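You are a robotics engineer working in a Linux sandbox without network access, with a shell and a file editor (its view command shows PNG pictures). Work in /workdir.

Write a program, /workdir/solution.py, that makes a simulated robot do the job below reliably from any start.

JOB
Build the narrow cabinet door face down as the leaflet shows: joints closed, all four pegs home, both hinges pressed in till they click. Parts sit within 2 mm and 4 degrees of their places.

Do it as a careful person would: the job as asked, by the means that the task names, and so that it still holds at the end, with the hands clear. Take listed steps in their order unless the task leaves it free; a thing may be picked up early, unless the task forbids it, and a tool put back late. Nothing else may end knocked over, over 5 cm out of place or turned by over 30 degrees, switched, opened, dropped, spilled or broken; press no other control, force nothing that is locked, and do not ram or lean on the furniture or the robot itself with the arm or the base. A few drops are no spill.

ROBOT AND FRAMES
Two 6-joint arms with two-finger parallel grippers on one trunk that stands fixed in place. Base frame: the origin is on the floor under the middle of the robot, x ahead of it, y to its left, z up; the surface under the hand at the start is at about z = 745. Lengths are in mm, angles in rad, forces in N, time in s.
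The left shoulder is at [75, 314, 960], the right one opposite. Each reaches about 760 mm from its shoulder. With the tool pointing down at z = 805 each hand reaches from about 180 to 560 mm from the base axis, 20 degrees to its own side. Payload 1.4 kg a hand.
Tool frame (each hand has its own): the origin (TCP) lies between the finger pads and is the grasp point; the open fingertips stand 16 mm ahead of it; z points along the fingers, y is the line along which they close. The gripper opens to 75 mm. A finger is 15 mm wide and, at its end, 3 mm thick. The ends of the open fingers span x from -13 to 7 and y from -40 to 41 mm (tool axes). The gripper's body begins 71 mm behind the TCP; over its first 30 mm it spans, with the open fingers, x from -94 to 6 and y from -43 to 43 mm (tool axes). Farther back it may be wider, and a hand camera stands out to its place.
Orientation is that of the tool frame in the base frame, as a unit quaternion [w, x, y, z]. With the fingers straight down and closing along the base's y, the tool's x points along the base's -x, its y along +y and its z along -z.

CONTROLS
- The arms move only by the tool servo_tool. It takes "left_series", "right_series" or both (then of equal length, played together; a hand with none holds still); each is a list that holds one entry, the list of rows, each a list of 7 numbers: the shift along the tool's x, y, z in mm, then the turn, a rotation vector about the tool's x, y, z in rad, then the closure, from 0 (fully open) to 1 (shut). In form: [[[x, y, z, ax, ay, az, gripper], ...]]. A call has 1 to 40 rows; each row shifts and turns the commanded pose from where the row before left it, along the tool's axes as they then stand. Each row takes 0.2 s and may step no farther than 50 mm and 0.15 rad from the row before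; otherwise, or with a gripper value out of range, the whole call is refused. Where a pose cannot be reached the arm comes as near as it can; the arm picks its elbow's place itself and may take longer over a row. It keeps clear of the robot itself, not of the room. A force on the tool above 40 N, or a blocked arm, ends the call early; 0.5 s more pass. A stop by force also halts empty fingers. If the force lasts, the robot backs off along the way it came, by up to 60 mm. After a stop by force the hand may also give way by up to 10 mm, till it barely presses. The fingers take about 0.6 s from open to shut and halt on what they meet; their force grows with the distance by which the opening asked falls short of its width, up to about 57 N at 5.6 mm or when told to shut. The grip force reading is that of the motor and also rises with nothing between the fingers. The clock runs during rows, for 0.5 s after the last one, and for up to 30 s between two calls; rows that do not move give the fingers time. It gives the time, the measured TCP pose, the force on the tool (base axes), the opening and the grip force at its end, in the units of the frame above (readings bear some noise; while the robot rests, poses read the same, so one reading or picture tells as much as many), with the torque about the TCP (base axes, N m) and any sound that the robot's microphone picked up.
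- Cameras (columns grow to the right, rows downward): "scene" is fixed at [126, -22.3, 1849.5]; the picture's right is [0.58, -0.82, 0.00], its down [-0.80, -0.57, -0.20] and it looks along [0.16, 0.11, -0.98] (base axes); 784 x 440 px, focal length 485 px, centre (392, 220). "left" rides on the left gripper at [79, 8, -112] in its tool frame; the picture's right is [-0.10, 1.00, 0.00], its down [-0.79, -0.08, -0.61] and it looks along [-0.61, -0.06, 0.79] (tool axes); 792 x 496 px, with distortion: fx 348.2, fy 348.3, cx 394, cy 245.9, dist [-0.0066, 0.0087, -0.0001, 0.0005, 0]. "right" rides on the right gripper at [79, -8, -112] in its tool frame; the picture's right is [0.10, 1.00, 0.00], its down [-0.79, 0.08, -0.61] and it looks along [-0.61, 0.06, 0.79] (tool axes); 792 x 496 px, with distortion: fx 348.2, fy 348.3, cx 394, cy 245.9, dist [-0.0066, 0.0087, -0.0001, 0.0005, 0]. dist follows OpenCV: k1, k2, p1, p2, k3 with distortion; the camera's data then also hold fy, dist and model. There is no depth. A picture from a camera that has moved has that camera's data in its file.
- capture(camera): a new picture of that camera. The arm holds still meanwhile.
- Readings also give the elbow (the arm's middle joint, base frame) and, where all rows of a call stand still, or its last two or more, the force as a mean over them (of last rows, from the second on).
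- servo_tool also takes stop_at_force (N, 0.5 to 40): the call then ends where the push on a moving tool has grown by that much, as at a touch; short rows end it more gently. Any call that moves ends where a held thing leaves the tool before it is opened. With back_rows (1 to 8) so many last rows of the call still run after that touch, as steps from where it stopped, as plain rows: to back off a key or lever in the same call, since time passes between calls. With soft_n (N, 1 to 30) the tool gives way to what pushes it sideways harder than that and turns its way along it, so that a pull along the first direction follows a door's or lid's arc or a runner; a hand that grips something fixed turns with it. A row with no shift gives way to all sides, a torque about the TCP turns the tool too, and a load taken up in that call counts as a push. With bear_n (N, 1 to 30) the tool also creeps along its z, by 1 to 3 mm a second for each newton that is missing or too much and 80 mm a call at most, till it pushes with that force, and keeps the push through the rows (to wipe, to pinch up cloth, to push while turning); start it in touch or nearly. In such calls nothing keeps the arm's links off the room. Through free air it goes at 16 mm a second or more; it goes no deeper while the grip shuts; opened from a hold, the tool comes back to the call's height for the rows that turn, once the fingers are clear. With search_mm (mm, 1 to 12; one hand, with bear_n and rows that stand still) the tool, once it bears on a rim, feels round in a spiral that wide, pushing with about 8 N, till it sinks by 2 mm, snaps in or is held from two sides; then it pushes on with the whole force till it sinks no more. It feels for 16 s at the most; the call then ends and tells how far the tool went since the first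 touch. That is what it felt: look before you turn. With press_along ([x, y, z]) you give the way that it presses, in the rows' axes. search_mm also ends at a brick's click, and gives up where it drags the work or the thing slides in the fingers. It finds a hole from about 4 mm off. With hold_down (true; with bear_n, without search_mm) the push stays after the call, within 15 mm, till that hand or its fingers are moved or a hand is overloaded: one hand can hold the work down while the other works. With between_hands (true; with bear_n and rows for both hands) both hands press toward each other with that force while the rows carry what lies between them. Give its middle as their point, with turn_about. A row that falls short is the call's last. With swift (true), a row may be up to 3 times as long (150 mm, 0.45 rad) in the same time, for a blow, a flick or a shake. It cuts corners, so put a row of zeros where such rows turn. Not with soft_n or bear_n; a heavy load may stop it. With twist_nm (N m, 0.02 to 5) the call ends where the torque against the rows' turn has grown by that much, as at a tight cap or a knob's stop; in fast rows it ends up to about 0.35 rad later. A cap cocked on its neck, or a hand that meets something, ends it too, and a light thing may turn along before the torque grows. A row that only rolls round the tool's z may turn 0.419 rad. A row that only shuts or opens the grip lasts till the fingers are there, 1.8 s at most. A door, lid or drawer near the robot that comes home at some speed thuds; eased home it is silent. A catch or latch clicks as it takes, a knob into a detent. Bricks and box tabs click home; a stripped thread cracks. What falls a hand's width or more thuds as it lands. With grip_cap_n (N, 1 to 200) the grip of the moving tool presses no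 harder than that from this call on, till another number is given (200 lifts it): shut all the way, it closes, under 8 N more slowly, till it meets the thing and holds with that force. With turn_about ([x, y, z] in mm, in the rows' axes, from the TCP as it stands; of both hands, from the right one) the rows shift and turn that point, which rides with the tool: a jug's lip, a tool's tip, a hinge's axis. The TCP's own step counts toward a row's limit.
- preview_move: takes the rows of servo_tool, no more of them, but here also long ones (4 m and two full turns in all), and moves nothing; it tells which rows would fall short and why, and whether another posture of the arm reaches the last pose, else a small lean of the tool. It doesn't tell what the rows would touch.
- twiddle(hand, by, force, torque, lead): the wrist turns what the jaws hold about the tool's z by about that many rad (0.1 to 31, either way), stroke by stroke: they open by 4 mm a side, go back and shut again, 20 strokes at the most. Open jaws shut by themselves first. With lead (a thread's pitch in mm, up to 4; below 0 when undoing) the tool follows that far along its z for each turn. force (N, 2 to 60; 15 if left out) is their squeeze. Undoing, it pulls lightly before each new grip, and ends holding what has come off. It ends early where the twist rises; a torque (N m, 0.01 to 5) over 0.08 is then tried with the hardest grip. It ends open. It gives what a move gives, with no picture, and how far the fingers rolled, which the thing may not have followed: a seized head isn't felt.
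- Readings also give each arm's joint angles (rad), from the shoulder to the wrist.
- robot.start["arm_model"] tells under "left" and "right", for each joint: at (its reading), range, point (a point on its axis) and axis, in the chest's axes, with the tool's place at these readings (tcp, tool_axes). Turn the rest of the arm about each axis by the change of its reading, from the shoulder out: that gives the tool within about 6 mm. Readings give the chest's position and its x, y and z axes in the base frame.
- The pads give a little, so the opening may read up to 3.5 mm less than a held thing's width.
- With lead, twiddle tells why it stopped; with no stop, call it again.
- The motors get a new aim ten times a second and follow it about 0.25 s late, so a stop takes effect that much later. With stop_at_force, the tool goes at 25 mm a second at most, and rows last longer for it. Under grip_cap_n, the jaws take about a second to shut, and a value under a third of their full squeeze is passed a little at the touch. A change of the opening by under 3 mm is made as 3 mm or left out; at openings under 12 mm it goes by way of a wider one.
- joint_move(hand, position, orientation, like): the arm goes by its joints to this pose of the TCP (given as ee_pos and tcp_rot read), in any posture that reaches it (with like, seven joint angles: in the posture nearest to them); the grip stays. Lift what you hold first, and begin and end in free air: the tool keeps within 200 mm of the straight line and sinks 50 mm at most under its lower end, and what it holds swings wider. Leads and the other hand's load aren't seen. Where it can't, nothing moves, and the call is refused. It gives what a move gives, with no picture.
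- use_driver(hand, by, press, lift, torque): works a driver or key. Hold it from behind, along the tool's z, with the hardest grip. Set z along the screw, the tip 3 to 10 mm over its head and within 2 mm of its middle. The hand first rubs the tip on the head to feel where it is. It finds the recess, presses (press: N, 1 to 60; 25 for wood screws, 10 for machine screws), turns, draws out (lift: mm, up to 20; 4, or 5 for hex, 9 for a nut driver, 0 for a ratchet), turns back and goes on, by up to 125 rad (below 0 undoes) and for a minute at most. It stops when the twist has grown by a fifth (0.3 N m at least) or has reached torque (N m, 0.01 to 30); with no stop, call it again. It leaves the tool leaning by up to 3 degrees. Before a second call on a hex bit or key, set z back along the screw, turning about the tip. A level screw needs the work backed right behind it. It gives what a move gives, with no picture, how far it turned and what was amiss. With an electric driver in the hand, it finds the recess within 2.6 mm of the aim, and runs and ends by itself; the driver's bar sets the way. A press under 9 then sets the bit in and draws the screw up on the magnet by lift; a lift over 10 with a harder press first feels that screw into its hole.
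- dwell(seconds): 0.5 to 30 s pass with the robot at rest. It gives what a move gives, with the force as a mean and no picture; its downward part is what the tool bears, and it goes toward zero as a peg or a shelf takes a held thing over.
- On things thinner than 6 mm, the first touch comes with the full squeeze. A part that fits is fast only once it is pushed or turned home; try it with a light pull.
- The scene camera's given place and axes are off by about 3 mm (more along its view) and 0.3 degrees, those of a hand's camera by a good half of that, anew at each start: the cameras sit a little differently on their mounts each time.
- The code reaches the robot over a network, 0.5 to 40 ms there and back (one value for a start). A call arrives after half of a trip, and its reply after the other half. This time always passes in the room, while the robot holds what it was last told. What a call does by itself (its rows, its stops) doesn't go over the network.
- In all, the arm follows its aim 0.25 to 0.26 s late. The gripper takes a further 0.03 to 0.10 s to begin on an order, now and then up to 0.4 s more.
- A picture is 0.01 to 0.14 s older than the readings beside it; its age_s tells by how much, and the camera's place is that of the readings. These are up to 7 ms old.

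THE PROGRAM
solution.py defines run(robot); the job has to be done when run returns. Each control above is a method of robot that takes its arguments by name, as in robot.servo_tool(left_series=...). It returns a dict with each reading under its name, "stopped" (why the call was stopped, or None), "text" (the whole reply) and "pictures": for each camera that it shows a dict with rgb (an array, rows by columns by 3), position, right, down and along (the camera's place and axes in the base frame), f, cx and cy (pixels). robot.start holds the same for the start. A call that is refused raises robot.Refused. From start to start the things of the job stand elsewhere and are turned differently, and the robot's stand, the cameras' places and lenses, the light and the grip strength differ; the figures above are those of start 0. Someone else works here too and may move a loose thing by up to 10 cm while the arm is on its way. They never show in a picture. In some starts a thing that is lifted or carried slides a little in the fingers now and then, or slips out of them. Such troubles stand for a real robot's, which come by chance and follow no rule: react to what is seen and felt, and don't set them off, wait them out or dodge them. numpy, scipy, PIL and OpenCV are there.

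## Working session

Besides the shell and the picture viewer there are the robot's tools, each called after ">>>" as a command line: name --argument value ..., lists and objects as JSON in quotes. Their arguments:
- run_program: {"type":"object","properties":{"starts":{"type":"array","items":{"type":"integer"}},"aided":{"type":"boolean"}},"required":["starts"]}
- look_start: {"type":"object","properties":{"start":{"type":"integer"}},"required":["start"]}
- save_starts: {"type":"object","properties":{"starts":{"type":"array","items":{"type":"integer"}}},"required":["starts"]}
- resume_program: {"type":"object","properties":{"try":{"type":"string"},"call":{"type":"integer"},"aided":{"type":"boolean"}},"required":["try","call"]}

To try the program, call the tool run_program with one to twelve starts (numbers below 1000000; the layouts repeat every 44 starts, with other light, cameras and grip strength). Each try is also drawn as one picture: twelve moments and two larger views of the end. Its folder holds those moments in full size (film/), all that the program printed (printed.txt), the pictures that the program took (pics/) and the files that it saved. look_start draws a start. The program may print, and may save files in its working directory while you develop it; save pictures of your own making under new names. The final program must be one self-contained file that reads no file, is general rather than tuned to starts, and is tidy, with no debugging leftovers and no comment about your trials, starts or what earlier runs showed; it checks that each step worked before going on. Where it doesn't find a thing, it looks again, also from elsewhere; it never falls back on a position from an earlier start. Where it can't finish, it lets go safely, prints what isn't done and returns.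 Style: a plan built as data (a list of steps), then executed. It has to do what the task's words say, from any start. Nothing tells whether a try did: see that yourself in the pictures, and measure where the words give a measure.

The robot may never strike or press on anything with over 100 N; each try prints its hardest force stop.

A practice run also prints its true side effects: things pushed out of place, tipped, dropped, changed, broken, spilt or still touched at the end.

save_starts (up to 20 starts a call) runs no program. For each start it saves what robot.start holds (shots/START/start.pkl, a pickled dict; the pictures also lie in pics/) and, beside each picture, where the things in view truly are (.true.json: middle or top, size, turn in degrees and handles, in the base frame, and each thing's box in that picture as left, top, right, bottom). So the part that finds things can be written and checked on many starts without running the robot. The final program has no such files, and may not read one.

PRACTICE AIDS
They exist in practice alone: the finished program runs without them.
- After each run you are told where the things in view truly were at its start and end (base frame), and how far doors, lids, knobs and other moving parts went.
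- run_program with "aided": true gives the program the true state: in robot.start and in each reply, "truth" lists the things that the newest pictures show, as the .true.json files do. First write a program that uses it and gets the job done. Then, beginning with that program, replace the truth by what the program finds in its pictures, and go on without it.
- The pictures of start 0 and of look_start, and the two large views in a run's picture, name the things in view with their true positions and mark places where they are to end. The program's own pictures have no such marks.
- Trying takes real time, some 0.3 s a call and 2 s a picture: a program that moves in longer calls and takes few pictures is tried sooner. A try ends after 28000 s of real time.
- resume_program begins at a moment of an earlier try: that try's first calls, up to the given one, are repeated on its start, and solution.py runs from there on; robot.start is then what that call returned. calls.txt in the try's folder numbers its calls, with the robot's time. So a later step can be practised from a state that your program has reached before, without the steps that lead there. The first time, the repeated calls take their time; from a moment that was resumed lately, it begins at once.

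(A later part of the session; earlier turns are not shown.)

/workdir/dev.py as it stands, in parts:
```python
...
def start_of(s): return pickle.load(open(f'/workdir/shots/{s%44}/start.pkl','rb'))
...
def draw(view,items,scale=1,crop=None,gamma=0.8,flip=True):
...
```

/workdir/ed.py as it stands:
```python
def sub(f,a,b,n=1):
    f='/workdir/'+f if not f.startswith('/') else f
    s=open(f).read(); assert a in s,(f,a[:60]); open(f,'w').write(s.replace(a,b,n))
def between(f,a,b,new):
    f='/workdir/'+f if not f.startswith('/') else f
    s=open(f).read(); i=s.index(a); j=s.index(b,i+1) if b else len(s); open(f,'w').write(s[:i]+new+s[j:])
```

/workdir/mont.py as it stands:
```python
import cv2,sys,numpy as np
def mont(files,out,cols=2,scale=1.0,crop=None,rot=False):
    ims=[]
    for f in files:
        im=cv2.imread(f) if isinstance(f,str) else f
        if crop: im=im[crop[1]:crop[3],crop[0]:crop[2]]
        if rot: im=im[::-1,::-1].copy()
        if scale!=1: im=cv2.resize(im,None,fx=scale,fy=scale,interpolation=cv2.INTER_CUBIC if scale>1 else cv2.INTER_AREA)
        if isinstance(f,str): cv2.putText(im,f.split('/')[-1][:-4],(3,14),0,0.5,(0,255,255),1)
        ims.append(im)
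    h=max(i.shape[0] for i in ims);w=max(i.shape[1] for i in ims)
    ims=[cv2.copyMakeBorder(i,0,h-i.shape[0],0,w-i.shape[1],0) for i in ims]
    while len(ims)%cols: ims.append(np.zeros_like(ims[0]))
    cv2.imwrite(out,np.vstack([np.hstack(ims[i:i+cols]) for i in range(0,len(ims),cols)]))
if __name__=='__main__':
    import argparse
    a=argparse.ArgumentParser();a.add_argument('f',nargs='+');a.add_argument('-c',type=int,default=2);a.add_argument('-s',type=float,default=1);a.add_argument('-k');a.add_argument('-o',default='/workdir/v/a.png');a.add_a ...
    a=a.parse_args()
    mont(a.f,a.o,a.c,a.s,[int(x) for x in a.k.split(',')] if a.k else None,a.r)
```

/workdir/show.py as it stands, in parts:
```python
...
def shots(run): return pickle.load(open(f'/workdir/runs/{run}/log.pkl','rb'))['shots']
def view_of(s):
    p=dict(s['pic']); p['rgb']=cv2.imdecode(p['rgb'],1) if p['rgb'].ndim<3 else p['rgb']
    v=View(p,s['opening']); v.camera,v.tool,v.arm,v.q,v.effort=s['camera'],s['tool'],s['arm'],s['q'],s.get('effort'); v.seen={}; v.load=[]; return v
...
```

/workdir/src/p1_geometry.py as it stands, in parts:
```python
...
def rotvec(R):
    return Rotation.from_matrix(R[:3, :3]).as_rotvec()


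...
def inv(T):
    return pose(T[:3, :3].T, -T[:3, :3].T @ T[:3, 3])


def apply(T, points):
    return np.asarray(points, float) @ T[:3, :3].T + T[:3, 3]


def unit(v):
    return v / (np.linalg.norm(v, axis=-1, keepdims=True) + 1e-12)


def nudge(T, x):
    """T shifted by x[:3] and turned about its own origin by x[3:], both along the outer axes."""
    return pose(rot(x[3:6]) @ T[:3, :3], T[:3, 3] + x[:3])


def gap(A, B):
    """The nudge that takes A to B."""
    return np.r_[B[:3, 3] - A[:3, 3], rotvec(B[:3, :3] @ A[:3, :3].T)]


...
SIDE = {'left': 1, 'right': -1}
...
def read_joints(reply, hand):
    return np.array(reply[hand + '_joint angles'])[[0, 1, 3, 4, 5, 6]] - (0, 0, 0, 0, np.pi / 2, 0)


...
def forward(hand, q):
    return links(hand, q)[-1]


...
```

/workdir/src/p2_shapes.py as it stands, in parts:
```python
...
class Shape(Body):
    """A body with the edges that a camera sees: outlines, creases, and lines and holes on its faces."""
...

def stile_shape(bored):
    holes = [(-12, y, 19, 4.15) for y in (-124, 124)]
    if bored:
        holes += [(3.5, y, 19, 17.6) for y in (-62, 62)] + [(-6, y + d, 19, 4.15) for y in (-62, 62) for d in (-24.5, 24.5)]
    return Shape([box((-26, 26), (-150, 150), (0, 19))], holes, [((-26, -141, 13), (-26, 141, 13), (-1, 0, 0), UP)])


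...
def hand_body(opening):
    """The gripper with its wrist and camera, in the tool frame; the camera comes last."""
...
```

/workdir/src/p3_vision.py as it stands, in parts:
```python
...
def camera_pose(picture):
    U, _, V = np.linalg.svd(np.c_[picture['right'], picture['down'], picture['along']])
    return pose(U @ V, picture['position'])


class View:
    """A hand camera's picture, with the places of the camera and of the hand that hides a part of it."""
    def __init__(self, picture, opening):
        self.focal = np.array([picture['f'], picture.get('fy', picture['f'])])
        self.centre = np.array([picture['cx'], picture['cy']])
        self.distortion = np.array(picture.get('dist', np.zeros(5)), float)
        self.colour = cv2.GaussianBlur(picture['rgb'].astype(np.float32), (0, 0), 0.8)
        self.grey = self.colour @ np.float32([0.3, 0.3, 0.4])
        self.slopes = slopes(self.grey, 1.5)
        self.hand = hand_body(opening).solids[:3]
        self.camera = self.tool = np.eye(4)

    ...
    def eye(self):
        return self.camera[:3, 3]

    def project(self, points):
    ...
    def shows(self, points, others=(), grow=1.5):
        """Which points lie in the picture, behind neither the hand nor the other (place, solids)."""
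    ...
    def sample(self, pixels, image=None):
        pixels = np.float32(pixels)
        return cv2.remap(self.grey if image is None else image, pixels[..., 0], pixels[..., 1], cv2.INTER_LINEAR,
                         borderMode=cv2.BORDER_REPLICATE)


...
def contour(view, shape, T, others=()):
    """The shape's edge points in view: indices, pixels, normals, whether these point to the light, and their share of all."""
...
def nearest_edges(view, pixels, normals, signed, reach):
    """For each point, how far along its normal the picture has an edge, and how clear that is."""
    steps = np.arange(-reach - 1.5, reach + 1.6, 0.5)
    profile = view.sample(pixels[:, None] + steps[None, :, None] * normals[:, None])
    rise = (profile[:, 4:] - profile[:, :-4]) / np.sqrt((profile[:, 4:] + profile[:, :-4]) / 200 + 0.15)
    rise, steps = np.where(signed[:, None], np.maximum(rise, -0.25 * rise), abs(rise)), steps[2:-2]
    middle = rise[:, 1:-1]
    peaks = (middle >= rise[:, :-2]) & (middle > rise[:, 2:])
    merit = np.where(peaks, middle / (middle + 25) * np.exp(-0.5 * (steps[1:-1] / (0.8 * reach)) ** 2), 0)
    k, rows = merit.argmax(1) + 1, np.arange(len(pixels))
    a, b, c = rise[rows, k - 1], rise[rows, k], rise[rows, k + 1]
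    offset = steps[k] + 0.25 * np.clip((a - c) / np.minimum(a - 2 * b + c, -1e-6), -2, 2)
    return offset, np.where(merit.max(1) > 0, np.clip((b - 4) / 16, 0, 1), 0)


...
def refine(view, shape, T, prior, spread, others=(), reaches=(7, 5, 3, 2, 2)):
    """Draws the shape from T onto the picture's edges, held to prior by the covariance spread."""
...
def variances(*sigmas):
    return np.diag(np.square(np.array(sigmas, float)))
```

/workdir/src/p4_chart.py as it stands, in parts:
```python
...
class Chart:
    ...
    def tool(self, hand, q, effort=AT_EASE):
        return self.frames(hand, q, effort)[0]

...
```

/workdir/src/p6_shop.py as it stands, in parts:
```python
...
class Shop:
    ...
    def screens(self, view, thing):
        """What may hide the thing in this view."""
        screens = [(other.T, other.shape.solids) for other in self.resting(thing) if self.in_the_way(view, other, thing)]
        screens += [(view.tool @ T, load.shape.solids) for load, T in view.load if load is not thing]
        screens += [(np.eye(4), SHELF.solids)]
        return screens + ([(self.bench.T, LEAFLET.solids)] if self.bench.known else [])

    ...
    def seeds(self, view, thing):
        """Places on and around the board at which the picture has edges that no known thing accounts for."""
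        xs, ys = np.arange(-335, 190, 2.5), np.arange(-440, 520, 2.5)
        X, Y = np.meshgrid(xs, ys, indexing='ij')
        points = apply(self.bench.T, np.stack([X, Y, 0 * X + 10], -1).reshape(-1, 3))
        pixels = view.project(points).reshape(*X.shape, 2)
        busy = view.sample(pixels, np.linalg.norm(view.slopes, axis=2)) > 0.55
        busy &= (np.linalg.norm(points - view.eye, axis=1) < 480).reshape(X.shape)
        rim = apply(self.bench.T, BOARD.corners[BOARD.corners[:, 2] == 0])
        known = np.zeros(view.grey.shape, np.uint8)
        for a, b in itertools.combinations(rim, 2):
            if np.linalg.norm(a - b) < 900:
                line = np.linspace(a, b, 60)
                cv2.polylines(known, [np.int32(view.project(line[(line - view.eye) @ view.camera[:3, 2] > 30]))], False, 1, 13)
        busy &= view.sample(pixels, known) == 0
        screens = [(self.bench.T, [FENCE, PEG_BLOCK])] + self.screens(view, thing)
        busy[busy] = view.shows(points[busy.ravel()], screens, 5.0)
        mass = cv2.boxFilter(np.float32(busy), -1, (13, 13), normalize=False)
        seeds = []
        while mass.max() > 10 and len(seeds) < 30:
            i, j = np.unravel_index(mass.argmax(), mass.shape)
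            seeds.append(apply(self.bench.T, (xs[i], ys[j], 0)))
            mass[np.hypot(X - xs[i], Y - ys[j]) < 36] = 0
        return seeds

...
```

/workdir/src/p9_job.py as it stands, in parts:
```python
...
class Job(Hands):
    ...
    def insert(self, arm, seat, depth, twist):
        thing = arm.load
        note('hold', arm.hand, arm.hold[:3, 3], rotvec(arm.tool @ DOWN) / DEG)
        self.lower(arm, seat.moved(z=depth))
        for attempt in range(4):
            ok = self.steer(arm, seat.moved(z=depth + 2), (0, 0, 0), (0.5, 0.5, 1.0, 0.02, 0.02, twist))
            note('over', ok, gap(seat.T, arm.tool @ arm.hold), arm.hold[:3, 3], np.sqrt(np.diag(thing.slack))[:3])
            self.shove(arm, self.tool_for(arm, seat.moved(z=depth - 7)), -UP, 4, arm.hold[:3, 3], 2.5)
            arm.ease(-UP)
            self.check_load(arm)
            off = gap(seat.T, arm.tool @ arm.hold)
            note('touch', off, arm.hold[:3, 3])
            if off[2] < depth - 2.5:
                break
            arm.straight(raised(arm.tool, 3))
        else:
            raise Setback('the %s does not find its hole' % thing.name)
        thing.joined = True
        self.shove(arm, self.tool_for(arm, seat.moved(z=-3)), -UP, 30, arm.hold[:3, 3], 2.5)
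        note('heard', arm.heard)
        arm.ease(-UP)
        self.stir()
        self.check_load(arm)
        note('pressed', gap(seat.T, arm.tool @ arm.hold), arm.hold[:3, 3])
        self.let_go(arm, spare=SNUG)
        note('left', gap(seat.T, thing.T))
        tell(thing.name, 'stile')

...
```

View /workdir/v/a.png

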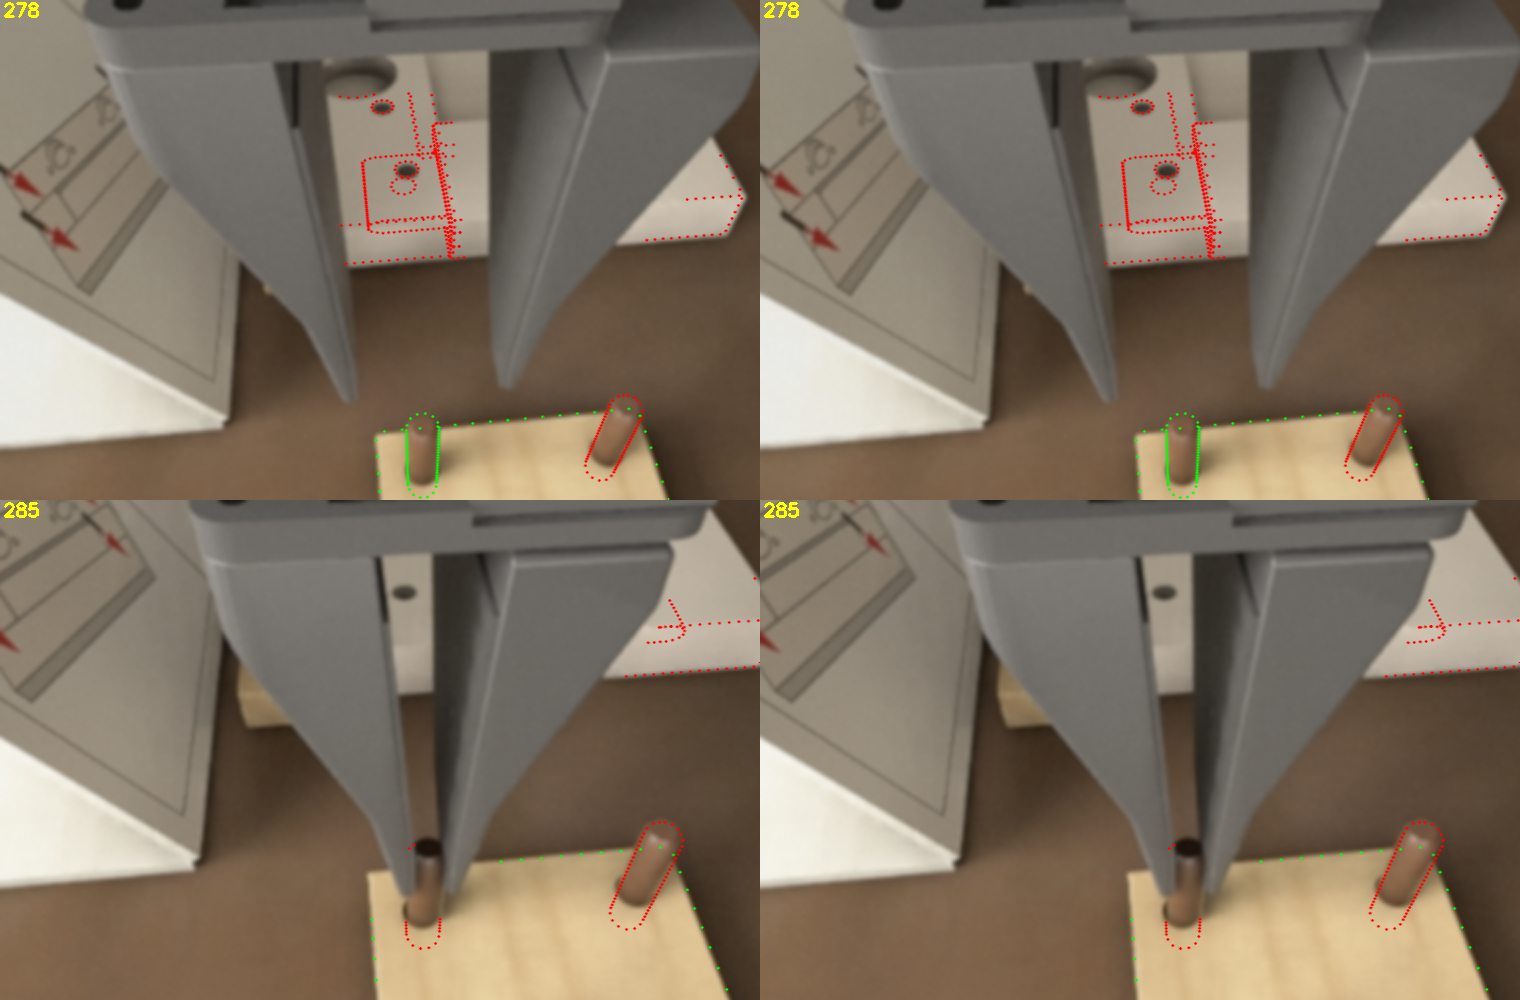

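```bash
cd /workdir; cat > /tmp/e1.py <<'EOF'
from ed import *
sub('src/p9_job.py','rotvec(arm.tool @ DOWN) / DEG','rotvec(arm.tool[:3, :3] @ DOWN) / DEG')
sub('src/p6_shop.py','''        return screens + ([(self.bench.T, LEAFLET.solids)] if self.bench.known else [])''','''        fixed = LEAFLET.solids + FITTINGS.solids * (thing is not self.bench)
        return screens + [(self.bench.T, fixed)] * self.bench.known''')
sub('src/p6_shop.py','''        screens = [(self.bench.T, [FENCE, PEG_BLOCK])] + self.screens(view, thing)
        busy[busy] = view.shows(points[busy.ravel()], screens, 5.0)''','''        busy[busy] = view.shows(points[busy.ravel()], self.screens(view, thing), 5.0)''')
EOF
PYTHONPATH=/workdir python3 /tmp/e1.py
```

```text
(no output)
```

>>> resume_program --try "017_start0" --call 274 --aided true

```text
start 0: the program ran to its end; ended at 567 s after 106 calls; force stops 0; side effects: dr peg3 is still touched; picture: runs/019_start0/film.png
truly, at the start (base frame, mm): bored stile middle [501.0, 46.0, 763.0], turned -90.0 degrees; plain stile middle [367.0, 427.0, 763.0], turned -6.0 degrees; door rail middle [266.0, -87.0, 763.0], turned -81.0 degrees; door rail middle [310.0, -289.0, 763.0], turned 90.0 degrees; raised door panel middle [455.0, -239.0, 760.0], turned -90.0 degrees; walnut peg middle [451.0, 326.0, 772.0], turned -90.0 degrees; walnut peg middle [451.0, 281.0, 772.0], turned -90.0 degrees; walnut peg middle [501.0, 326.0, 772.0], turned -90.0 degrees; walnut peg middle [501.0, 281.0, 772.0], turned -90.0 degrees; press-in hinge middle [290.0, 304.0, 790.0], turned -90.0 degrees; press-in hinge middle [224.0, 250.0, 760.0], turned -89.0 degrees; door layout board middle [488.0, 46.0, 756.0], turned -90.0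 degrees; cabinet door leaflet middle [651.0, 46.0, 887.0], turned -90.0 degrees
truly, at the end (base frame, mm): bored stile middle [506.0, 46.0, 763.0], turned -90.0 degrees; plain stile middle [406.0, 46.0, 763.0], turned 90.0 degrees; door rail middle [456.0, 170.0, 763.0], turned -90.0 degrees; door rail middle [456.0, -78.0, 763.0], turned 90.0 degrees; raised door panel middle [457.0, 47.0, 760.0], turned -90.0 degrees; walnut peg middle [451.0, 281.0, 772.0], turned -90.0 degrees; walnut peg middle [407.0, 224.0, 789.0], turned -105.0 degrees; press-in hinge middle [290.0, 304.0, 790.0], turned -90.0 degrees; press-in hinge middle [224.0, 250.0, 760.0], turned -89.0 degrees; door layout board middle [488.0, 46.0, 756.0], turned -90.0 degrees; cabinet door leaflet middle [651.0, 46.0, 887.0], turned -90.0 degrees; folded orange t-shirt middle [404.0, -531.0, 774.0], turned -89.0 degrees; folded orange t-shirt middle [412.0, -528.0, 754.0], turned -91.0 degrees
```

```bash
cd /workdir; cut -c1-200 runs/019_start0/notes.txt | head -90
```

```text
[274] STEP far left peg
[286] hold left [-0.46 -3.64 38.35] [  0.62   0.18 -91.08]
[306] over False [ 0.36  1.08 20.48  0.02 -0.01  0.02] [ 5.19 -3.98 39.44] [2.91 0.47 6.28]
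[306] shove 8.48 0.00 [ -0.4  -1.1  -8.5 -17.6   8.5 -19.2] [0. 0. 0.] [-2.04  0.93  0.28]
[307] shove 8.13 1.00 [-1.   0.5 -8.1  0.6  2.1 -1.6] [0. 0. 0.] [-2.34  1.16  0.19]
[308] shove 6.01 1.00 [ 1.   0.1 -6.   1.5 -0.2 -1.6] [0. 0. 0.] [-2.65  1.34 -1.12]
[309] shove 6.13 2.35 [ 0.3  0.1 -6.1  0.2 -0.4  2.5] [0. 0. 0.] [ 1.83  0.5  -3.1 ]
[310] shove 6.00 4.17 [ 1.3 -1.  -6.  -3.4 -1.3 -0.8] [0. 0. 0.] [-0.03  0.76 -6.94]
[312] touch [-0.38  0.71 18.95  0.03 -0.01  0.  ] [ 5.37 -4.01 39.19]
[320] over True [-0.48  0.3  20.42  0.01  0.   -0.01] [ 5.42 -4.03 39.16] [2.81 0.44 6.2 ]
[320] shove 8.42 0.00 [ 0.5 -0.3 -8.4 -7.8 -1.4  8.6] [0. 0. 0.] [-1.35  0.18  0.49]
[321] shove 7.01 0.00 [-0.5  1.5 -7.   1.2  1.7  0.1] [0. 0. 0.] [ 0.1   0.1  -0.69]
[322] shove 6.30 0.00 [-0.6  0.5 -6.3  1.6  1.4  0.1] [-0.07  0.22  0.  ] [-1.9   1.1   0.61]
[323] shove 6.59 1.00 [-0.3  0.3 -6.6  0.8  0.1  2. ] [-0.03  0.11  0.  ] [ 0.15  0.72 -5.26]
[324] shove 6.38 2.35 [-0.3  1.3 -6.4  1.   2.3  3.3] [-0.02  0.05  0.  ] [-1.12  0.97 -7.52]
[325] shove 6.55 2.35 [-0.6  0.3 -6.6  1.   2.7 -2. ] [-0.06  0.25  0.  ] [-1.65  1.45 -9.08]
[326] shove 6.61 4.17 [-1.2  0.4 -6.6  1.1  3.8 -0.1] [-0.03  0.13  0.  ] [ 0.11  0.38 -8.37]
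[328] touch [ 1.21 -0.3  19.06 -0.   -0.   -0.01] [ 5.58 -4.04 38.71]
[346] over True [ 0.12 -0.09 20.26  0.01  0.    0.01] [ 6.63 -4.02 39.98] [3.04 0.48 6.7 ]
[346] shove 8.26 0.00 [-0.1  0.1 -8.3 -5.3 -4.6 -9.9] [0. 0. 0.] [ 1.33 -0.58 -0.22]
[347] shove 5.19 0.00 [ 3.1 -0.8 -5.2 -2.5 -3.7  1.7] [0. 0. 0.] [-2.29  1.3   0.15]
[348] shove 5.44 0.00 [ 2.3 -0.4 -5.4 -2.2 -3.2  2.7] [ 0.47 -0.11  0.  ] [ 2.37 -0.6  -0.12]
[349] shove 5.92 0.00 [ 0.8 -1.1 -5.9 -0.7  0.1  0.3] [ 0.81 -0.17  0.  ] [ 2.02 -0.61 -0.15]
[350] shove 6.26 0.00 [-0.4 -0.7 -6.3  0.1  2.8 -1.9] [ 0.94 -0.34  0.  ] [ 2.71 -1.02 -0.26]
[351] shove 6.14 1.00 [-5.   1.4 -6.1  7.6 19.  -1.4] [ 0.47 -0.17  0.  ] [ 1.26 -0.82 -0.02]
[352] shove 6.05 1.00 [-3.   1.1 -6.1  4.2 12.2 -2.3] [-0.28  0.05  0.  ] [ 1.22 -0.91 -1.38]
[353] shove 6.08 1.00 [-1.9  0.6 -6.1  2.5  8.3  0.7] [-0.73  0.21  0.  ] [ 1.07 -0.33 -1.38]
[354] shove 5.07 1.00 [ 2.1 -0.4 -5.1 -0.9 -6.6  0.7] [-1.02  0.3   0.  ] [ 1.11 -0.94 -1.79]
[355] shove 5.14 1.00 [ 1.4 -0.6 -5.1 -2.  -4.4  1.6] [-0.71  0.24  0.  ] [ 1.39 -0.73 -2.22]
[356] shove 5.63 1.00 [ 0.9 -0.4 -5.6 -1.4 -2.9 -0.3] [-0.5   0.15  0.  ] [ 2.06 -1.12 -2.51]
[357] shove 5.55 2.35 [ 1.7 -0.1 -5.6 -5.3 -0.5 -1.5] [-0.25  0.08  0.  ] [-0.77  0.66 -6.18]
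[358] shove 5.87 2.35 [ 0.8  0.5 -5.9 -4.7 -0.1 -0.3] [0.   0.05 0.  ] [ 2.19 -0.23 -3.97]
[359] shove 5.67 4.17 [ 1.8  0.1 -5.7 -5.4 -1.7 -0.3] [0.   0.03 0.  ] [ 0.29  0.71 -7.36]
[361] touch [-0.94  0.27 17.41  0.01  0.   -0.  ] [ 6.7  -4.04 39.84]
[368] over True [-0.12 -0.46 21.31 -0.   -0.    0.01] [ 6.69 -4.03 39.97] [3.02 0.47 6.65]
[368] shove 9.31 0.00 [  0.1   0.5  -9.3   4.6   2.8 -13.8] [0. 0. 0.] [-0.53  0.23  0.89]
[369] shove 7.56 0.00 [-0.7  0.  -7.6 -5.3  2.6  6.8] [0. 0. 0.] [ 1.95 -0.5  -0.34]
[370] shove 5.34 0.00 [ 1.7 -1.3 -5.3 -3.9 -3.3 -5.5] [0. 0. 0.] [ 0.18 -0.05 -0.9 ]
[371] shove 6.14 0.00 [-0.2  1.1 -6.1  5.1 -0.6  6.8] [ 0.26 -0.19  0.  ] [ 2.51 -0.48 -0.76]
[372] shove 5.59 1.00 [ 0.5  0.2 -5.6  2.9  1.6 -5.4] [ 0.13 -0.1   0.  ] [-0.54  0.65 -5.58]
[373] shove 5.70 2.35 [-0.5  0.5 -5.7  2.7  2.6 -2.6] [ 0.06 -0.05  0.  ] [ 2.66 -0.02 -3.96]
[374] shove 5.38 4.17 [ 0.4  0.4 -5.4  3.3  0.2 -0.5] [ 0.03 -0.02  0.  ] [ 0.32  0.51 -6.52]
[376] touch [ 0.49 -0.25 17.87 -0.01 -0.   -0.  ] [ 6.82 -4.05 39.71]
[377] SETBACK far left peg: the peg does not find its hole
[380] Traceback (most recent call last):
  File "/workdir/src/p9_job.py", line 263, in carry_out
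    do(self, *args)
    ~~^^^^^^^^^^^^^
  File "/workdir/src/p9_job.py", line 215, in fit_peg
    self.insert(arm, seat, 19, 0.05)
    ~~~~~~~~~~~^^^^^^^^^^^^^^^^^^^^^
  File "/workdir/src/p9_job.py", line 245, in insert
    raise Setback('the %s does not find its hole' % thing.name)
p1_geometry.Setback: the peg does not find its hole

During handling of the above exception, another exception occurred:

Traceback (most recent call last):
  File "solution.py", line 13, in run
    if not J.carry_out(*step): note('FAILED',step[0]); break
           ~~~~~~~~~~~^^^^^^^
  File "/workdir/src/p9_job.py", line 266, in carry_out
    self.free_hands()
    ~~~~~~~~~~~~~~~^^
  File "/workdir/src/p8_hands.py", line 227, in free_hands
    self.unload(arm)
    ~~~~~~~~~~~^^^^^
  File "/workdir/src/p8_hands.py", line 217, in unload
    return self.set_down(arm, place, place)
           ~~~~~~~~~~~~~^^^^^^^^^^^^^^^^^^^
  File "/workdir/src/p8_hands.py", line 181, in set_down
    self.lower(arm, drop)
    ~~~~~~~~~~^^^^^^^^^^^
  File "/workdir/src/p8_hands.py", line 162, in lower
    self.check_load(arm)
    ~~~~~~~~~~~~~~~^^^^^
  File "/workdir/src/p8_hands.py", line 144, in check_load
    raise Setback('the %s is not safe in the hand' % arm.load.name)
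p1_geometry.Setback: the peg is not safe in the hand
```

```bash
cd /workdir; python3 show.py 019_start0 -l 0 999; rm -f v/a.png; python3 show.py 019_start0 286 290 306 312 320 328 346 361 376 -c 3 -s 4 -k 380,280,500,400 -p
```

```text
278 l hin:0.41 hin:0.59 peg:0.65 ben:0.84
280 l peg:0.65 ben:0.86
284 l ben:0.65
286 l *peg:0.50 ben:0.68
288 l bor:0.70 pla:0.70 *peg:0.34
296 l bor:0.67 pla:0.70 *peg:0.48
299 l pla:0.64 *peg:0.53
306 l bor:0.67 pla:0.69 *peg:0.53
312 l bor:0.67 pla:0.73 *peg:0.37
320 l bor:0.70 pla:0.67 *peg:0.39
328 l bor:0.66 pla:0.72 *peg:0.35
336 l bor:0.68 pla:0.68 *peg:0.39
343 l bor:0.70 pla:0.72 *peg:0.47
346 l bor:0.69 pla:0.72 *peg:0.37
361 l bor:0.68 pla:0.71 *peg:0.43
368 l bor:0.71 pla:0.68 *peg:0.33
376 l bor:0.68 pla:0.72 *peg:0.42
380 l bor:0.77 hin:0.62 *peg:- ben:0.88
```

View /workdir/v/a.png

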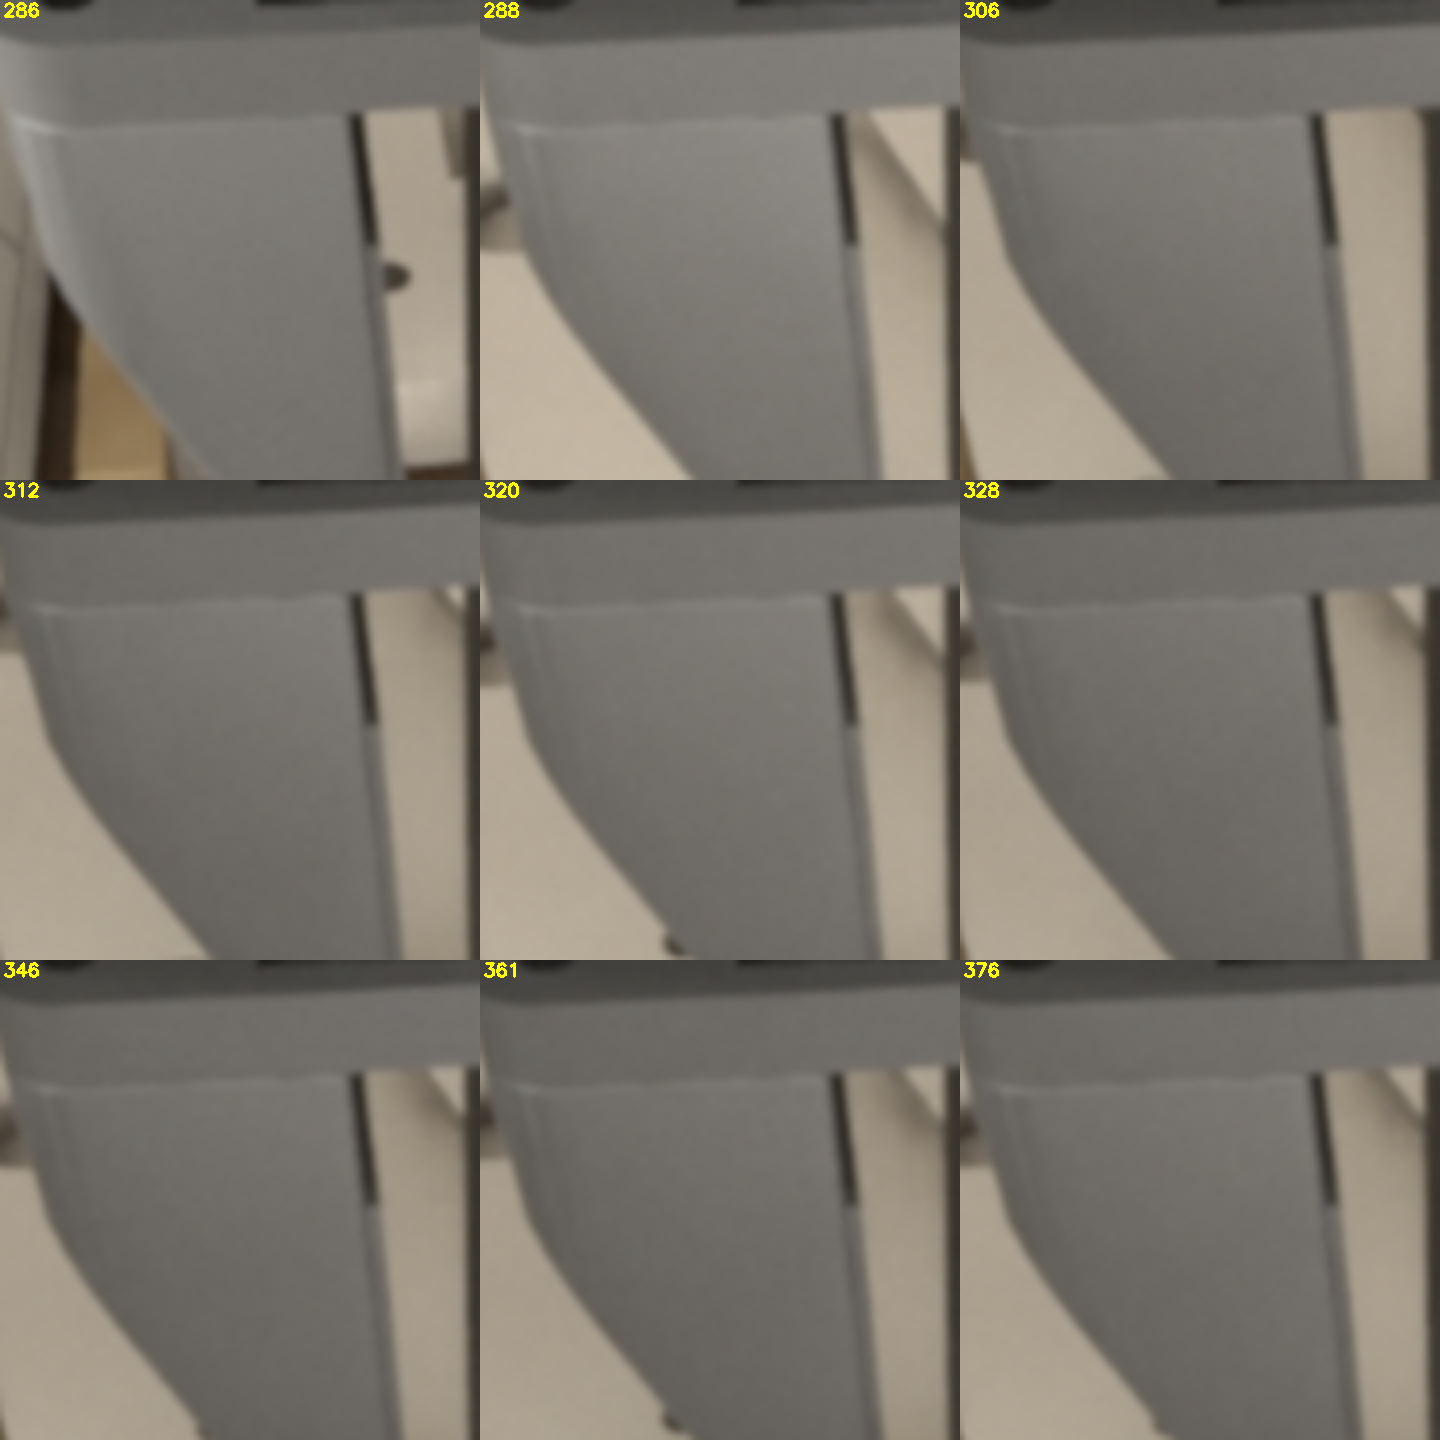

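```bash
cd /workdir; cat dev.py; python3 - <<'EOF'
from show import *
s=[s for s in shots('019_start0') if s['n']==306][0]; v=view_of(s)
print(v.project(apply(v.tool,[[3,0,16],[3,0,40]])), v.grey.shape)
EOF
```

```text
import sys,pickle,os
sys.path.insert(0,'/workdir/src')
from p4_chart import *
from mont import mont
np.set_printoptions(precision=2,suppress=True,linewidth=190)
FR=np.array([.008,.028,.018,.016,.013,.015])
def load(run):
    L=pickle.load(open(f'/workdir/runs/{run}/log.pkl','rb')); out=[]
    for e in L:
        if 'pic' in e:
            h=e['h']; v=View(e['pic'],e['r'][h+'_opening']); v.e=e; v.arm=h; v.q=read_joints(e['r'],h)
            v.drive=np.clip((inverse(h,e['cmd'])-v.q)/FR,-1,1); v.camera=camera_pose(e['pic']); v.tool=forward(h,v.q); out.append(v)
    return out
def start_of(s): return pickle.load(open(f'/workdir/shots/{s%44}/start.pkl','rb'))
def truth_pose(t):
    if 'hinge' in t['name']:
        R=rz(np.radians(t['yaw']+90))@ry(-np.radians(t['tilt'])); return pose(R,np.array(t['centre'])-R@(-.3,0,36))
    return at(t['centre'][0],t['centre'][1],754,np.radians(t['yaw']+90))
def draw(view,items,scale=1,crop=None,gamma=0.8,flip=True):
    im=(255*(np.clip(view.colour[:,:,::-1],0,255)/255.)**gamma).astype(np.uint8)
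    x0=y0=0
    if crop is not None:
        x0,y0,x1,y1=[int(c) for c in crop]; im=cv2.copyMakeBorder(im,300,300,300,300,0)[y0+300:y1+300,x0+300:x1+300]
    im=cv2.resize(im,None,fx=scale,fy=scale,interpolation=cv2.INTER_CUBIC)
    for shape,T,col in items:
        idx,uv,n,sg,_=contour(view,shape,T)
        for u in (uv-(x0,y0)+0.5)*scale-0.5: cv2.circle(im,(int(u[0]*16),int(u[1]*16)),12,col,-1,cv2.LINE_AA,4)
    return im[::-1,::-1].copy() if flip else im
[[393.31 203.41]
 [393.41 177.58]] (496, 792)
```

```bash
cd /workdir; rm -f v/a.png; python3 show.py 019_start0 286 288 306 312 320 328 346 361 376 -c 3 -s 5 -k 345,150,445,240
```

```text
(no output)
```

View /workdir/v/a.png

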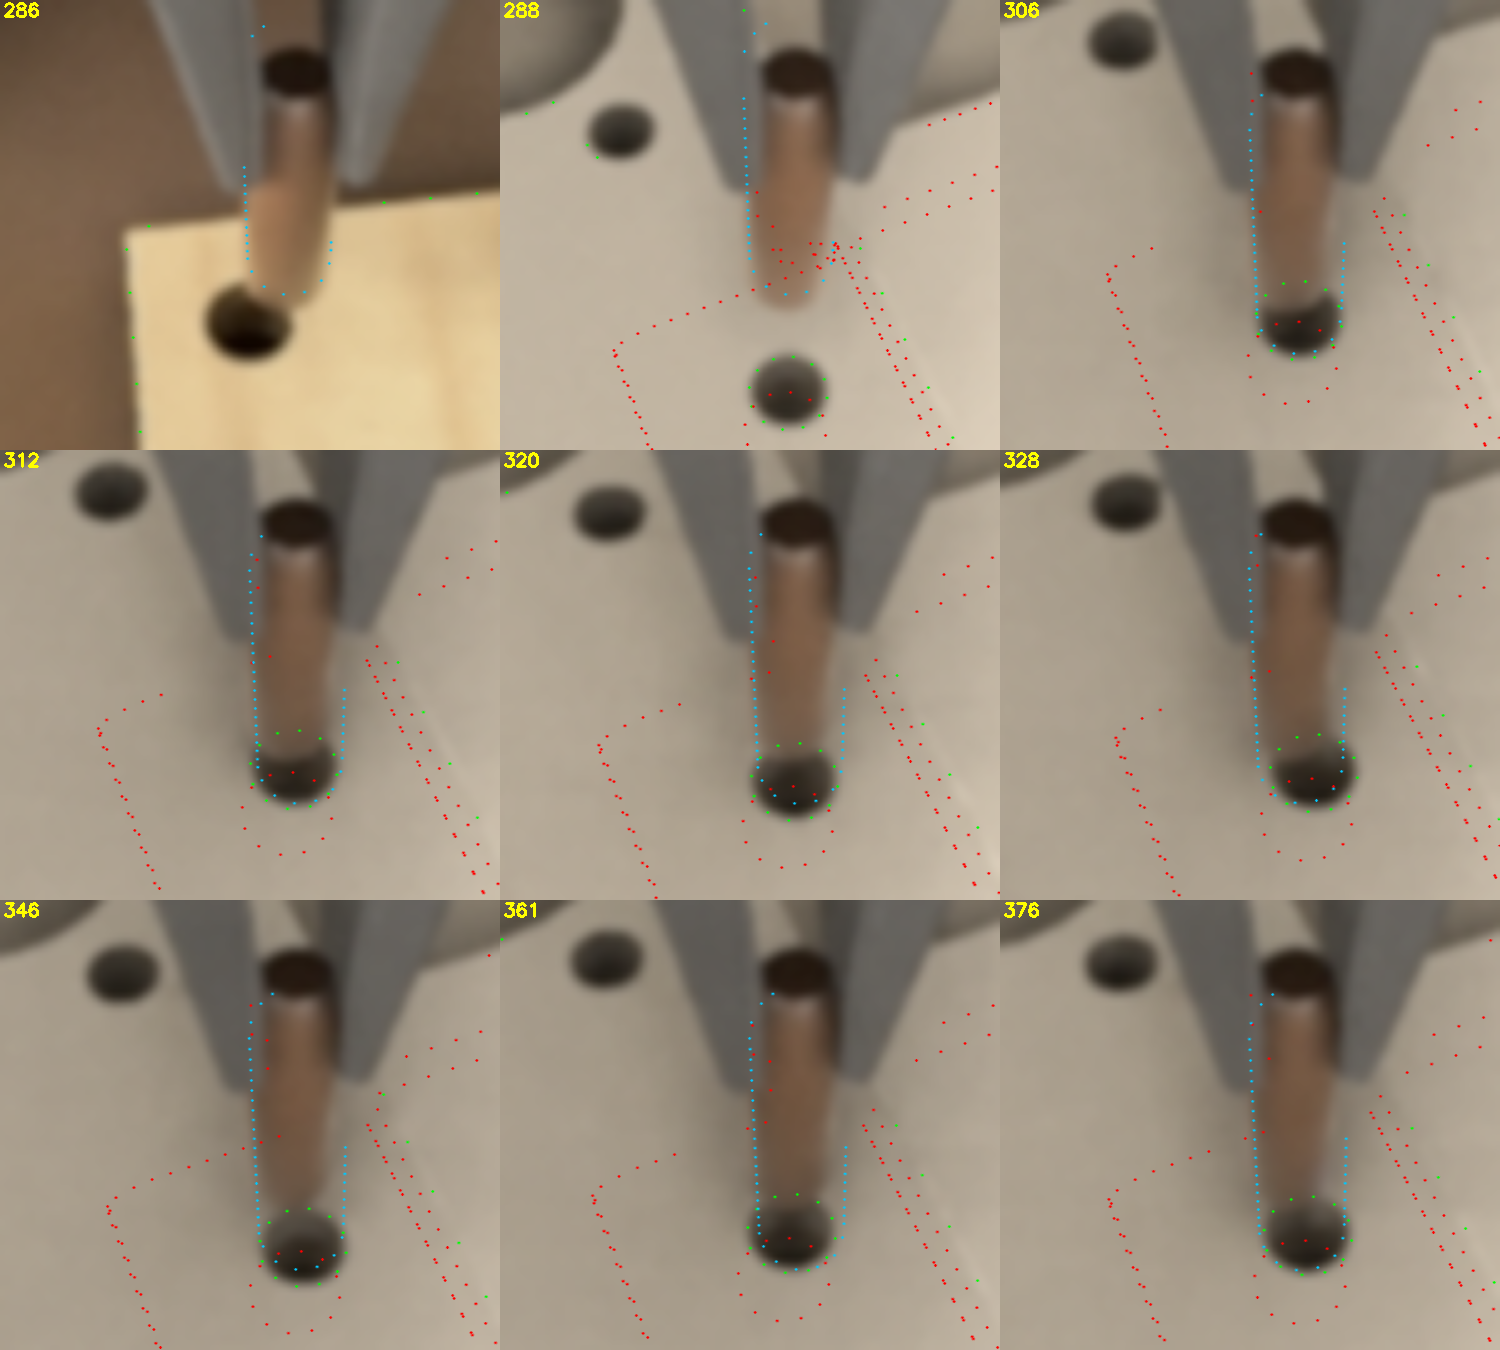

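```bash
cd /workdir; cat > t_fing.py <<'EOF'
from dev import *
ims=[]
for s,h in ((3,'left'),(3,'right'),(7,'left'),(11,'right')):
    st=start_of(s); v=View(st['pictures'][h],75); v.camera=camera_pose(st['pictures'][h]); v.tool=forward(h,read_joints(st,h)); v.hand=[]
    F=Shape(hand_body(75).solids[:2],step=2,bright=False)
    ims.append(draw(v,[(F,v.tool,(0,255,0))],1.9,(190,150,600,400),gamma=0.6))
mont(ims,'v/a.png',2)
EOF
rm -f v/a.png; python3 t_fing.py
```

```text
(no output)
```

View /workdir/v/a.png

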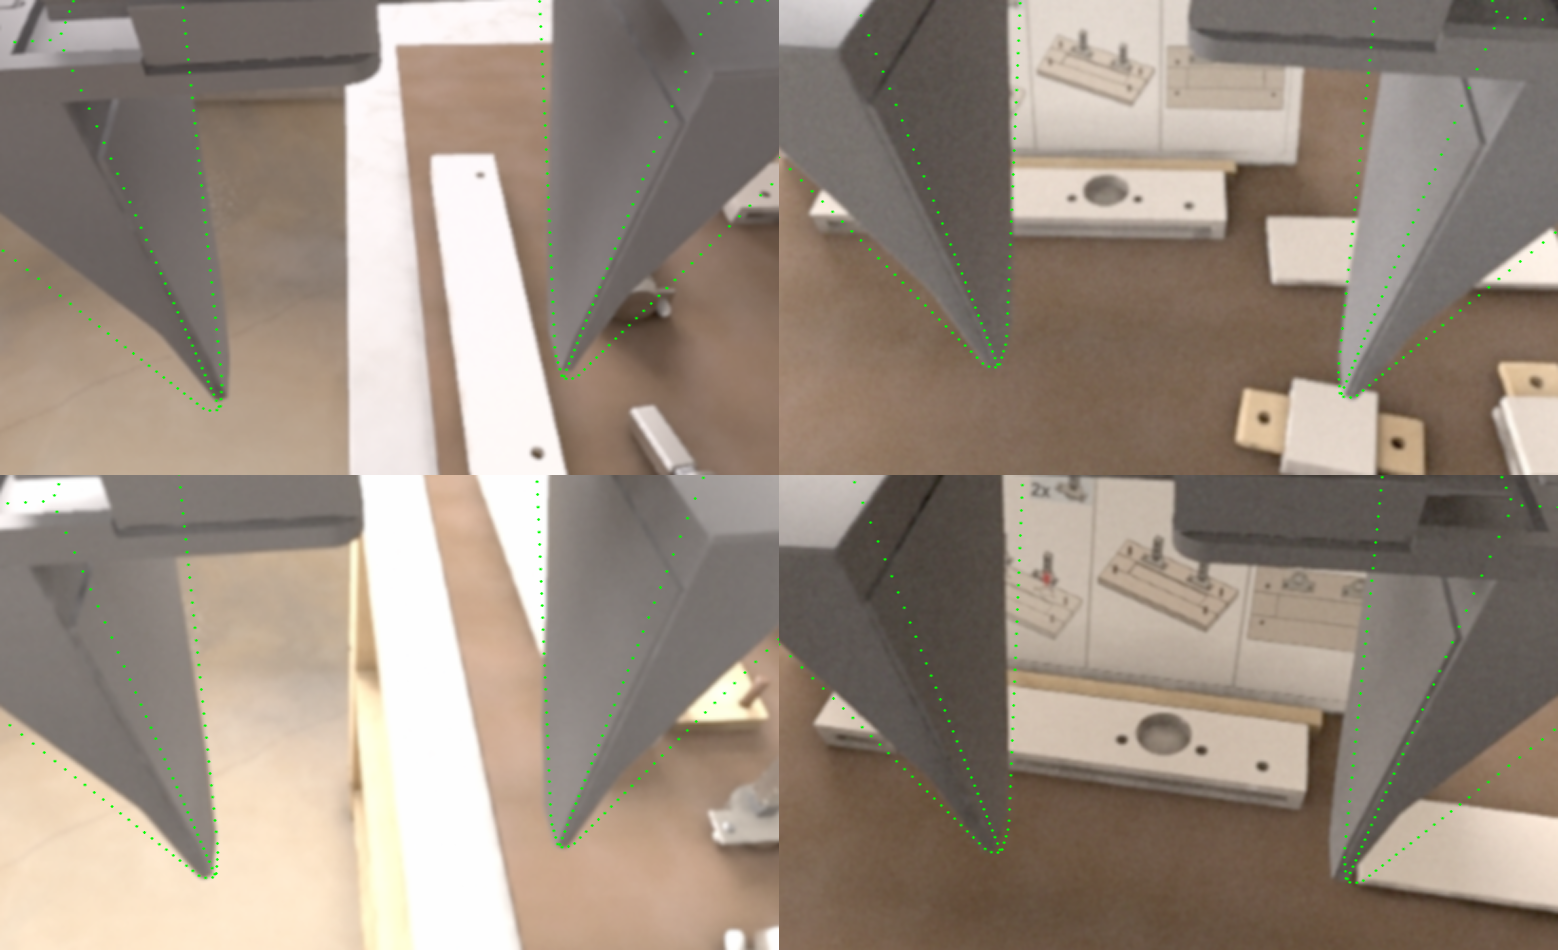

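```bash
cd /workdir; cat > /tmp/e1.py <<'EOF'
from ed import *
between('src/p3_vision.py','''    profile = view.sample(pixels[:, None] + steps''','''    middle = rise[:, 1:-1]''','''    line = pixels[:, None] + steps[None, :, None] * normals[:, None]
    profile, tint = view.sample(line), view.sample(line, view.tint)
    scale = np.sqrt((profile[:, 4:] + profile[:, :-4]) / 200 + 0.15)
    rise, change = (profile[:, 4:] - profile[:, :-4]) / scale, (tint[:, 4:] - tint[:, :-4]) / scale
    rise, steps = np.where(signed[:, None], np.maximum(rise, -0.25 * rise), np.hypot(rise, change)), steps[2:-2]
''')
sub('src/p3_vision.py','''        self.slopes = slopes''','''        self.tint = self.colour @ np.float32([1, 0, -1]) - self.grey * (self.colour.mean((0, 1)) @ np.float32([0.5, 0, -0.5]) / self.grey.mean())
        self.slopes = slopes''')
sub('src/p2_shapes.py','''def stile_shape''','''class Outline:
    """Lines that are seen whole, from one side."""
    bright = False

    def __init__(self, lines, step=2.0):
        pieces = [(a + t * (b - a), unit(b - a)) for line in lines for a, b in zip(line, line[1:])
                  for t in np.arange(0.5, np.linalg.norm(b - a), step) / np.linalg.norm(b - a)]
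        self.edge, self.tangent = np.array(pieces).transpose(1, 0, 2)
        self.kind = np.full(len(pieces), Shape.LINE)

    def seen_from(self, eye):
        return np.arange(len(self.edge)), 0 * self.edge


def stile_shape''')
EOF
PYTHONPATH=/workdir python3 /tmp/e1.py
cat > t_fing.py <<'EOF'
from dev import *
from scipy.optimize import least_squares
V=[]
for s in range(44):
  for h in SIDE:
    st=start_of(s); v=View(st['pictures'][h],75); v.camera=inv(forward(h,read_joints(st,h)))@camera_pose(st['pictures'][h]); v.hand=[]; v.h=h; V.append(v)
def line(p): return np.array([(p[0],0,-38),(p[1],0,p[2]),(p[3],0,16),(7,p[4],16),(7,p[5],p[6]),(7,p[7],-40)])
def outline(p): return Outline([(line(p)+(0,37.5,0))*(1,s,1) for s in (1,-1)])
p=np.array([-55,-12,6,1,2.5,5,-5,17.])
S=variances(2.5,2.5,2.5,.003,.003,.003)
for it in range(6):
    O=outline(p); F=[refine(v,O,np.eye(4),np.eye(4),S,(),(14,10,7,5,3,2,2)) for v in V]
    G=np.array([gap(np.eye(4),f.T) for f in F]); sc=np.array([f.score for f in F]); m=G[sc>np.percentile(sc,20)].mean(0)
    print(it,p.round(1),'score',np.percentile(sc,[0,10,50]).round(2),'mean',m[:3],'std',G.std(0)[:3])
    data=[]
    for v,f,g in zip(V,F,G):
        T=nudge(np.eye(4),g-m*(1,1,1,0,0,0)*(it<5)); idx,px,n,sg,_=contour(v,O,f.T); off,stg=nearest_edges(v,px,n,sg,4 if it<3 else 2.5)
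        data.append((v,T,(px+off[:,None]*n)[stg>.5]))
    def res(p):
        out=[]
        for v,T,P in data:
            d=[]
            for s in (1,-1):
                L=v.project(apply(T,(line(p)+(0,37.5,0))*(1,s,1)))
                for a,b in zip(L,L[1:]):
                    t=np.clip((P-a)@(b-a)/((b-a)@(b-a)),0,1); d.append(np.linalg.norm(P-a-t[:,None]*(b-a),axis=1))
            out.append(np.min(d,0))
        return np.concatenate(out)
    p=least_squares(res,p,loss='soft_l1',f_scale=.5,max_nfev=12).x
for h in SIDE: print(h,G[[v.h==h for v in V]].mean(0),G[[v.h==h for v in V]].std(0))
print(G[0],p.round(2))
ims=[draw(V[k],[(O,F[k].T,(0,255,0))],1.9,(190,170,600,370),gamma=0.6) for k in list(np.argsort(sc)[:2])+[0,7]]
mont(ims,'v/a.png',2)
EOF
rm -f v/a.png; time python3 t_fing.py
```

```text
0 [-55.  -12.    6.    1.    2.5   5.   -5.   17. ] score [0.19 0.35 0.43] mean [-0.01 -0.09  0.31] std [1.42 1.22 1.04]
1 [-58.3 -35.6 -25.   -5.    1.6   7.2 -13.3  18.2] score [0.35 0.59 0.66] mean [-0.01 -0.01 -0.1 ] std [1.54 1.31 1.58]
2 [-51.5 -56.6 -56.   -5.6   1.5   7.2 -13.6  18.2] score [0.3  0.55 0.61] mean [-0.1   0.01  0.  ] std [1.56 1.3  1.67]
3 [ -50.2 -110.4 -130.1   -6.3    1.4    7.2  -13.8   18.1] score [0.25 0.46 0.51] mean [ 0.17  0.   -0.53] std [1.56 1.29 1.67]
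4 [ -49.3 -105.5 -123.8   -6.4    1.4    7.1  -13.7   18.1] score [0.26 0.46 0.52] mean [ 0.19  0.   -0.54] std [1.56 1.29 1.69]
5 [ -48.9 -105.4 -123.8   -6.3    1.4    7.1  -13.7   18.1] score [0.26 0.46 0.52] mean [ 0.16  0.   -0.51] std [1.56 1.29 1.69]
left [-0.05 -0.24 -0.67 -0.   -0.    0.  ] [1.44 1.2  1.78 0.   0.   0.  ]
right [ 0.47 -0.04 -0.23 -0.   -0.   -0.  ] [1.64 1.37 1.58 0.   0.   0.  ]
[-2.23 -3.47  0.1  -0.    0.    0.  ] [ -49.37 -105.81 -123.3    -6.76    1.34    7.07  -13.53   18.12]
real	0m22.194s
user	0m26.248s
sys	0m1.154s
```

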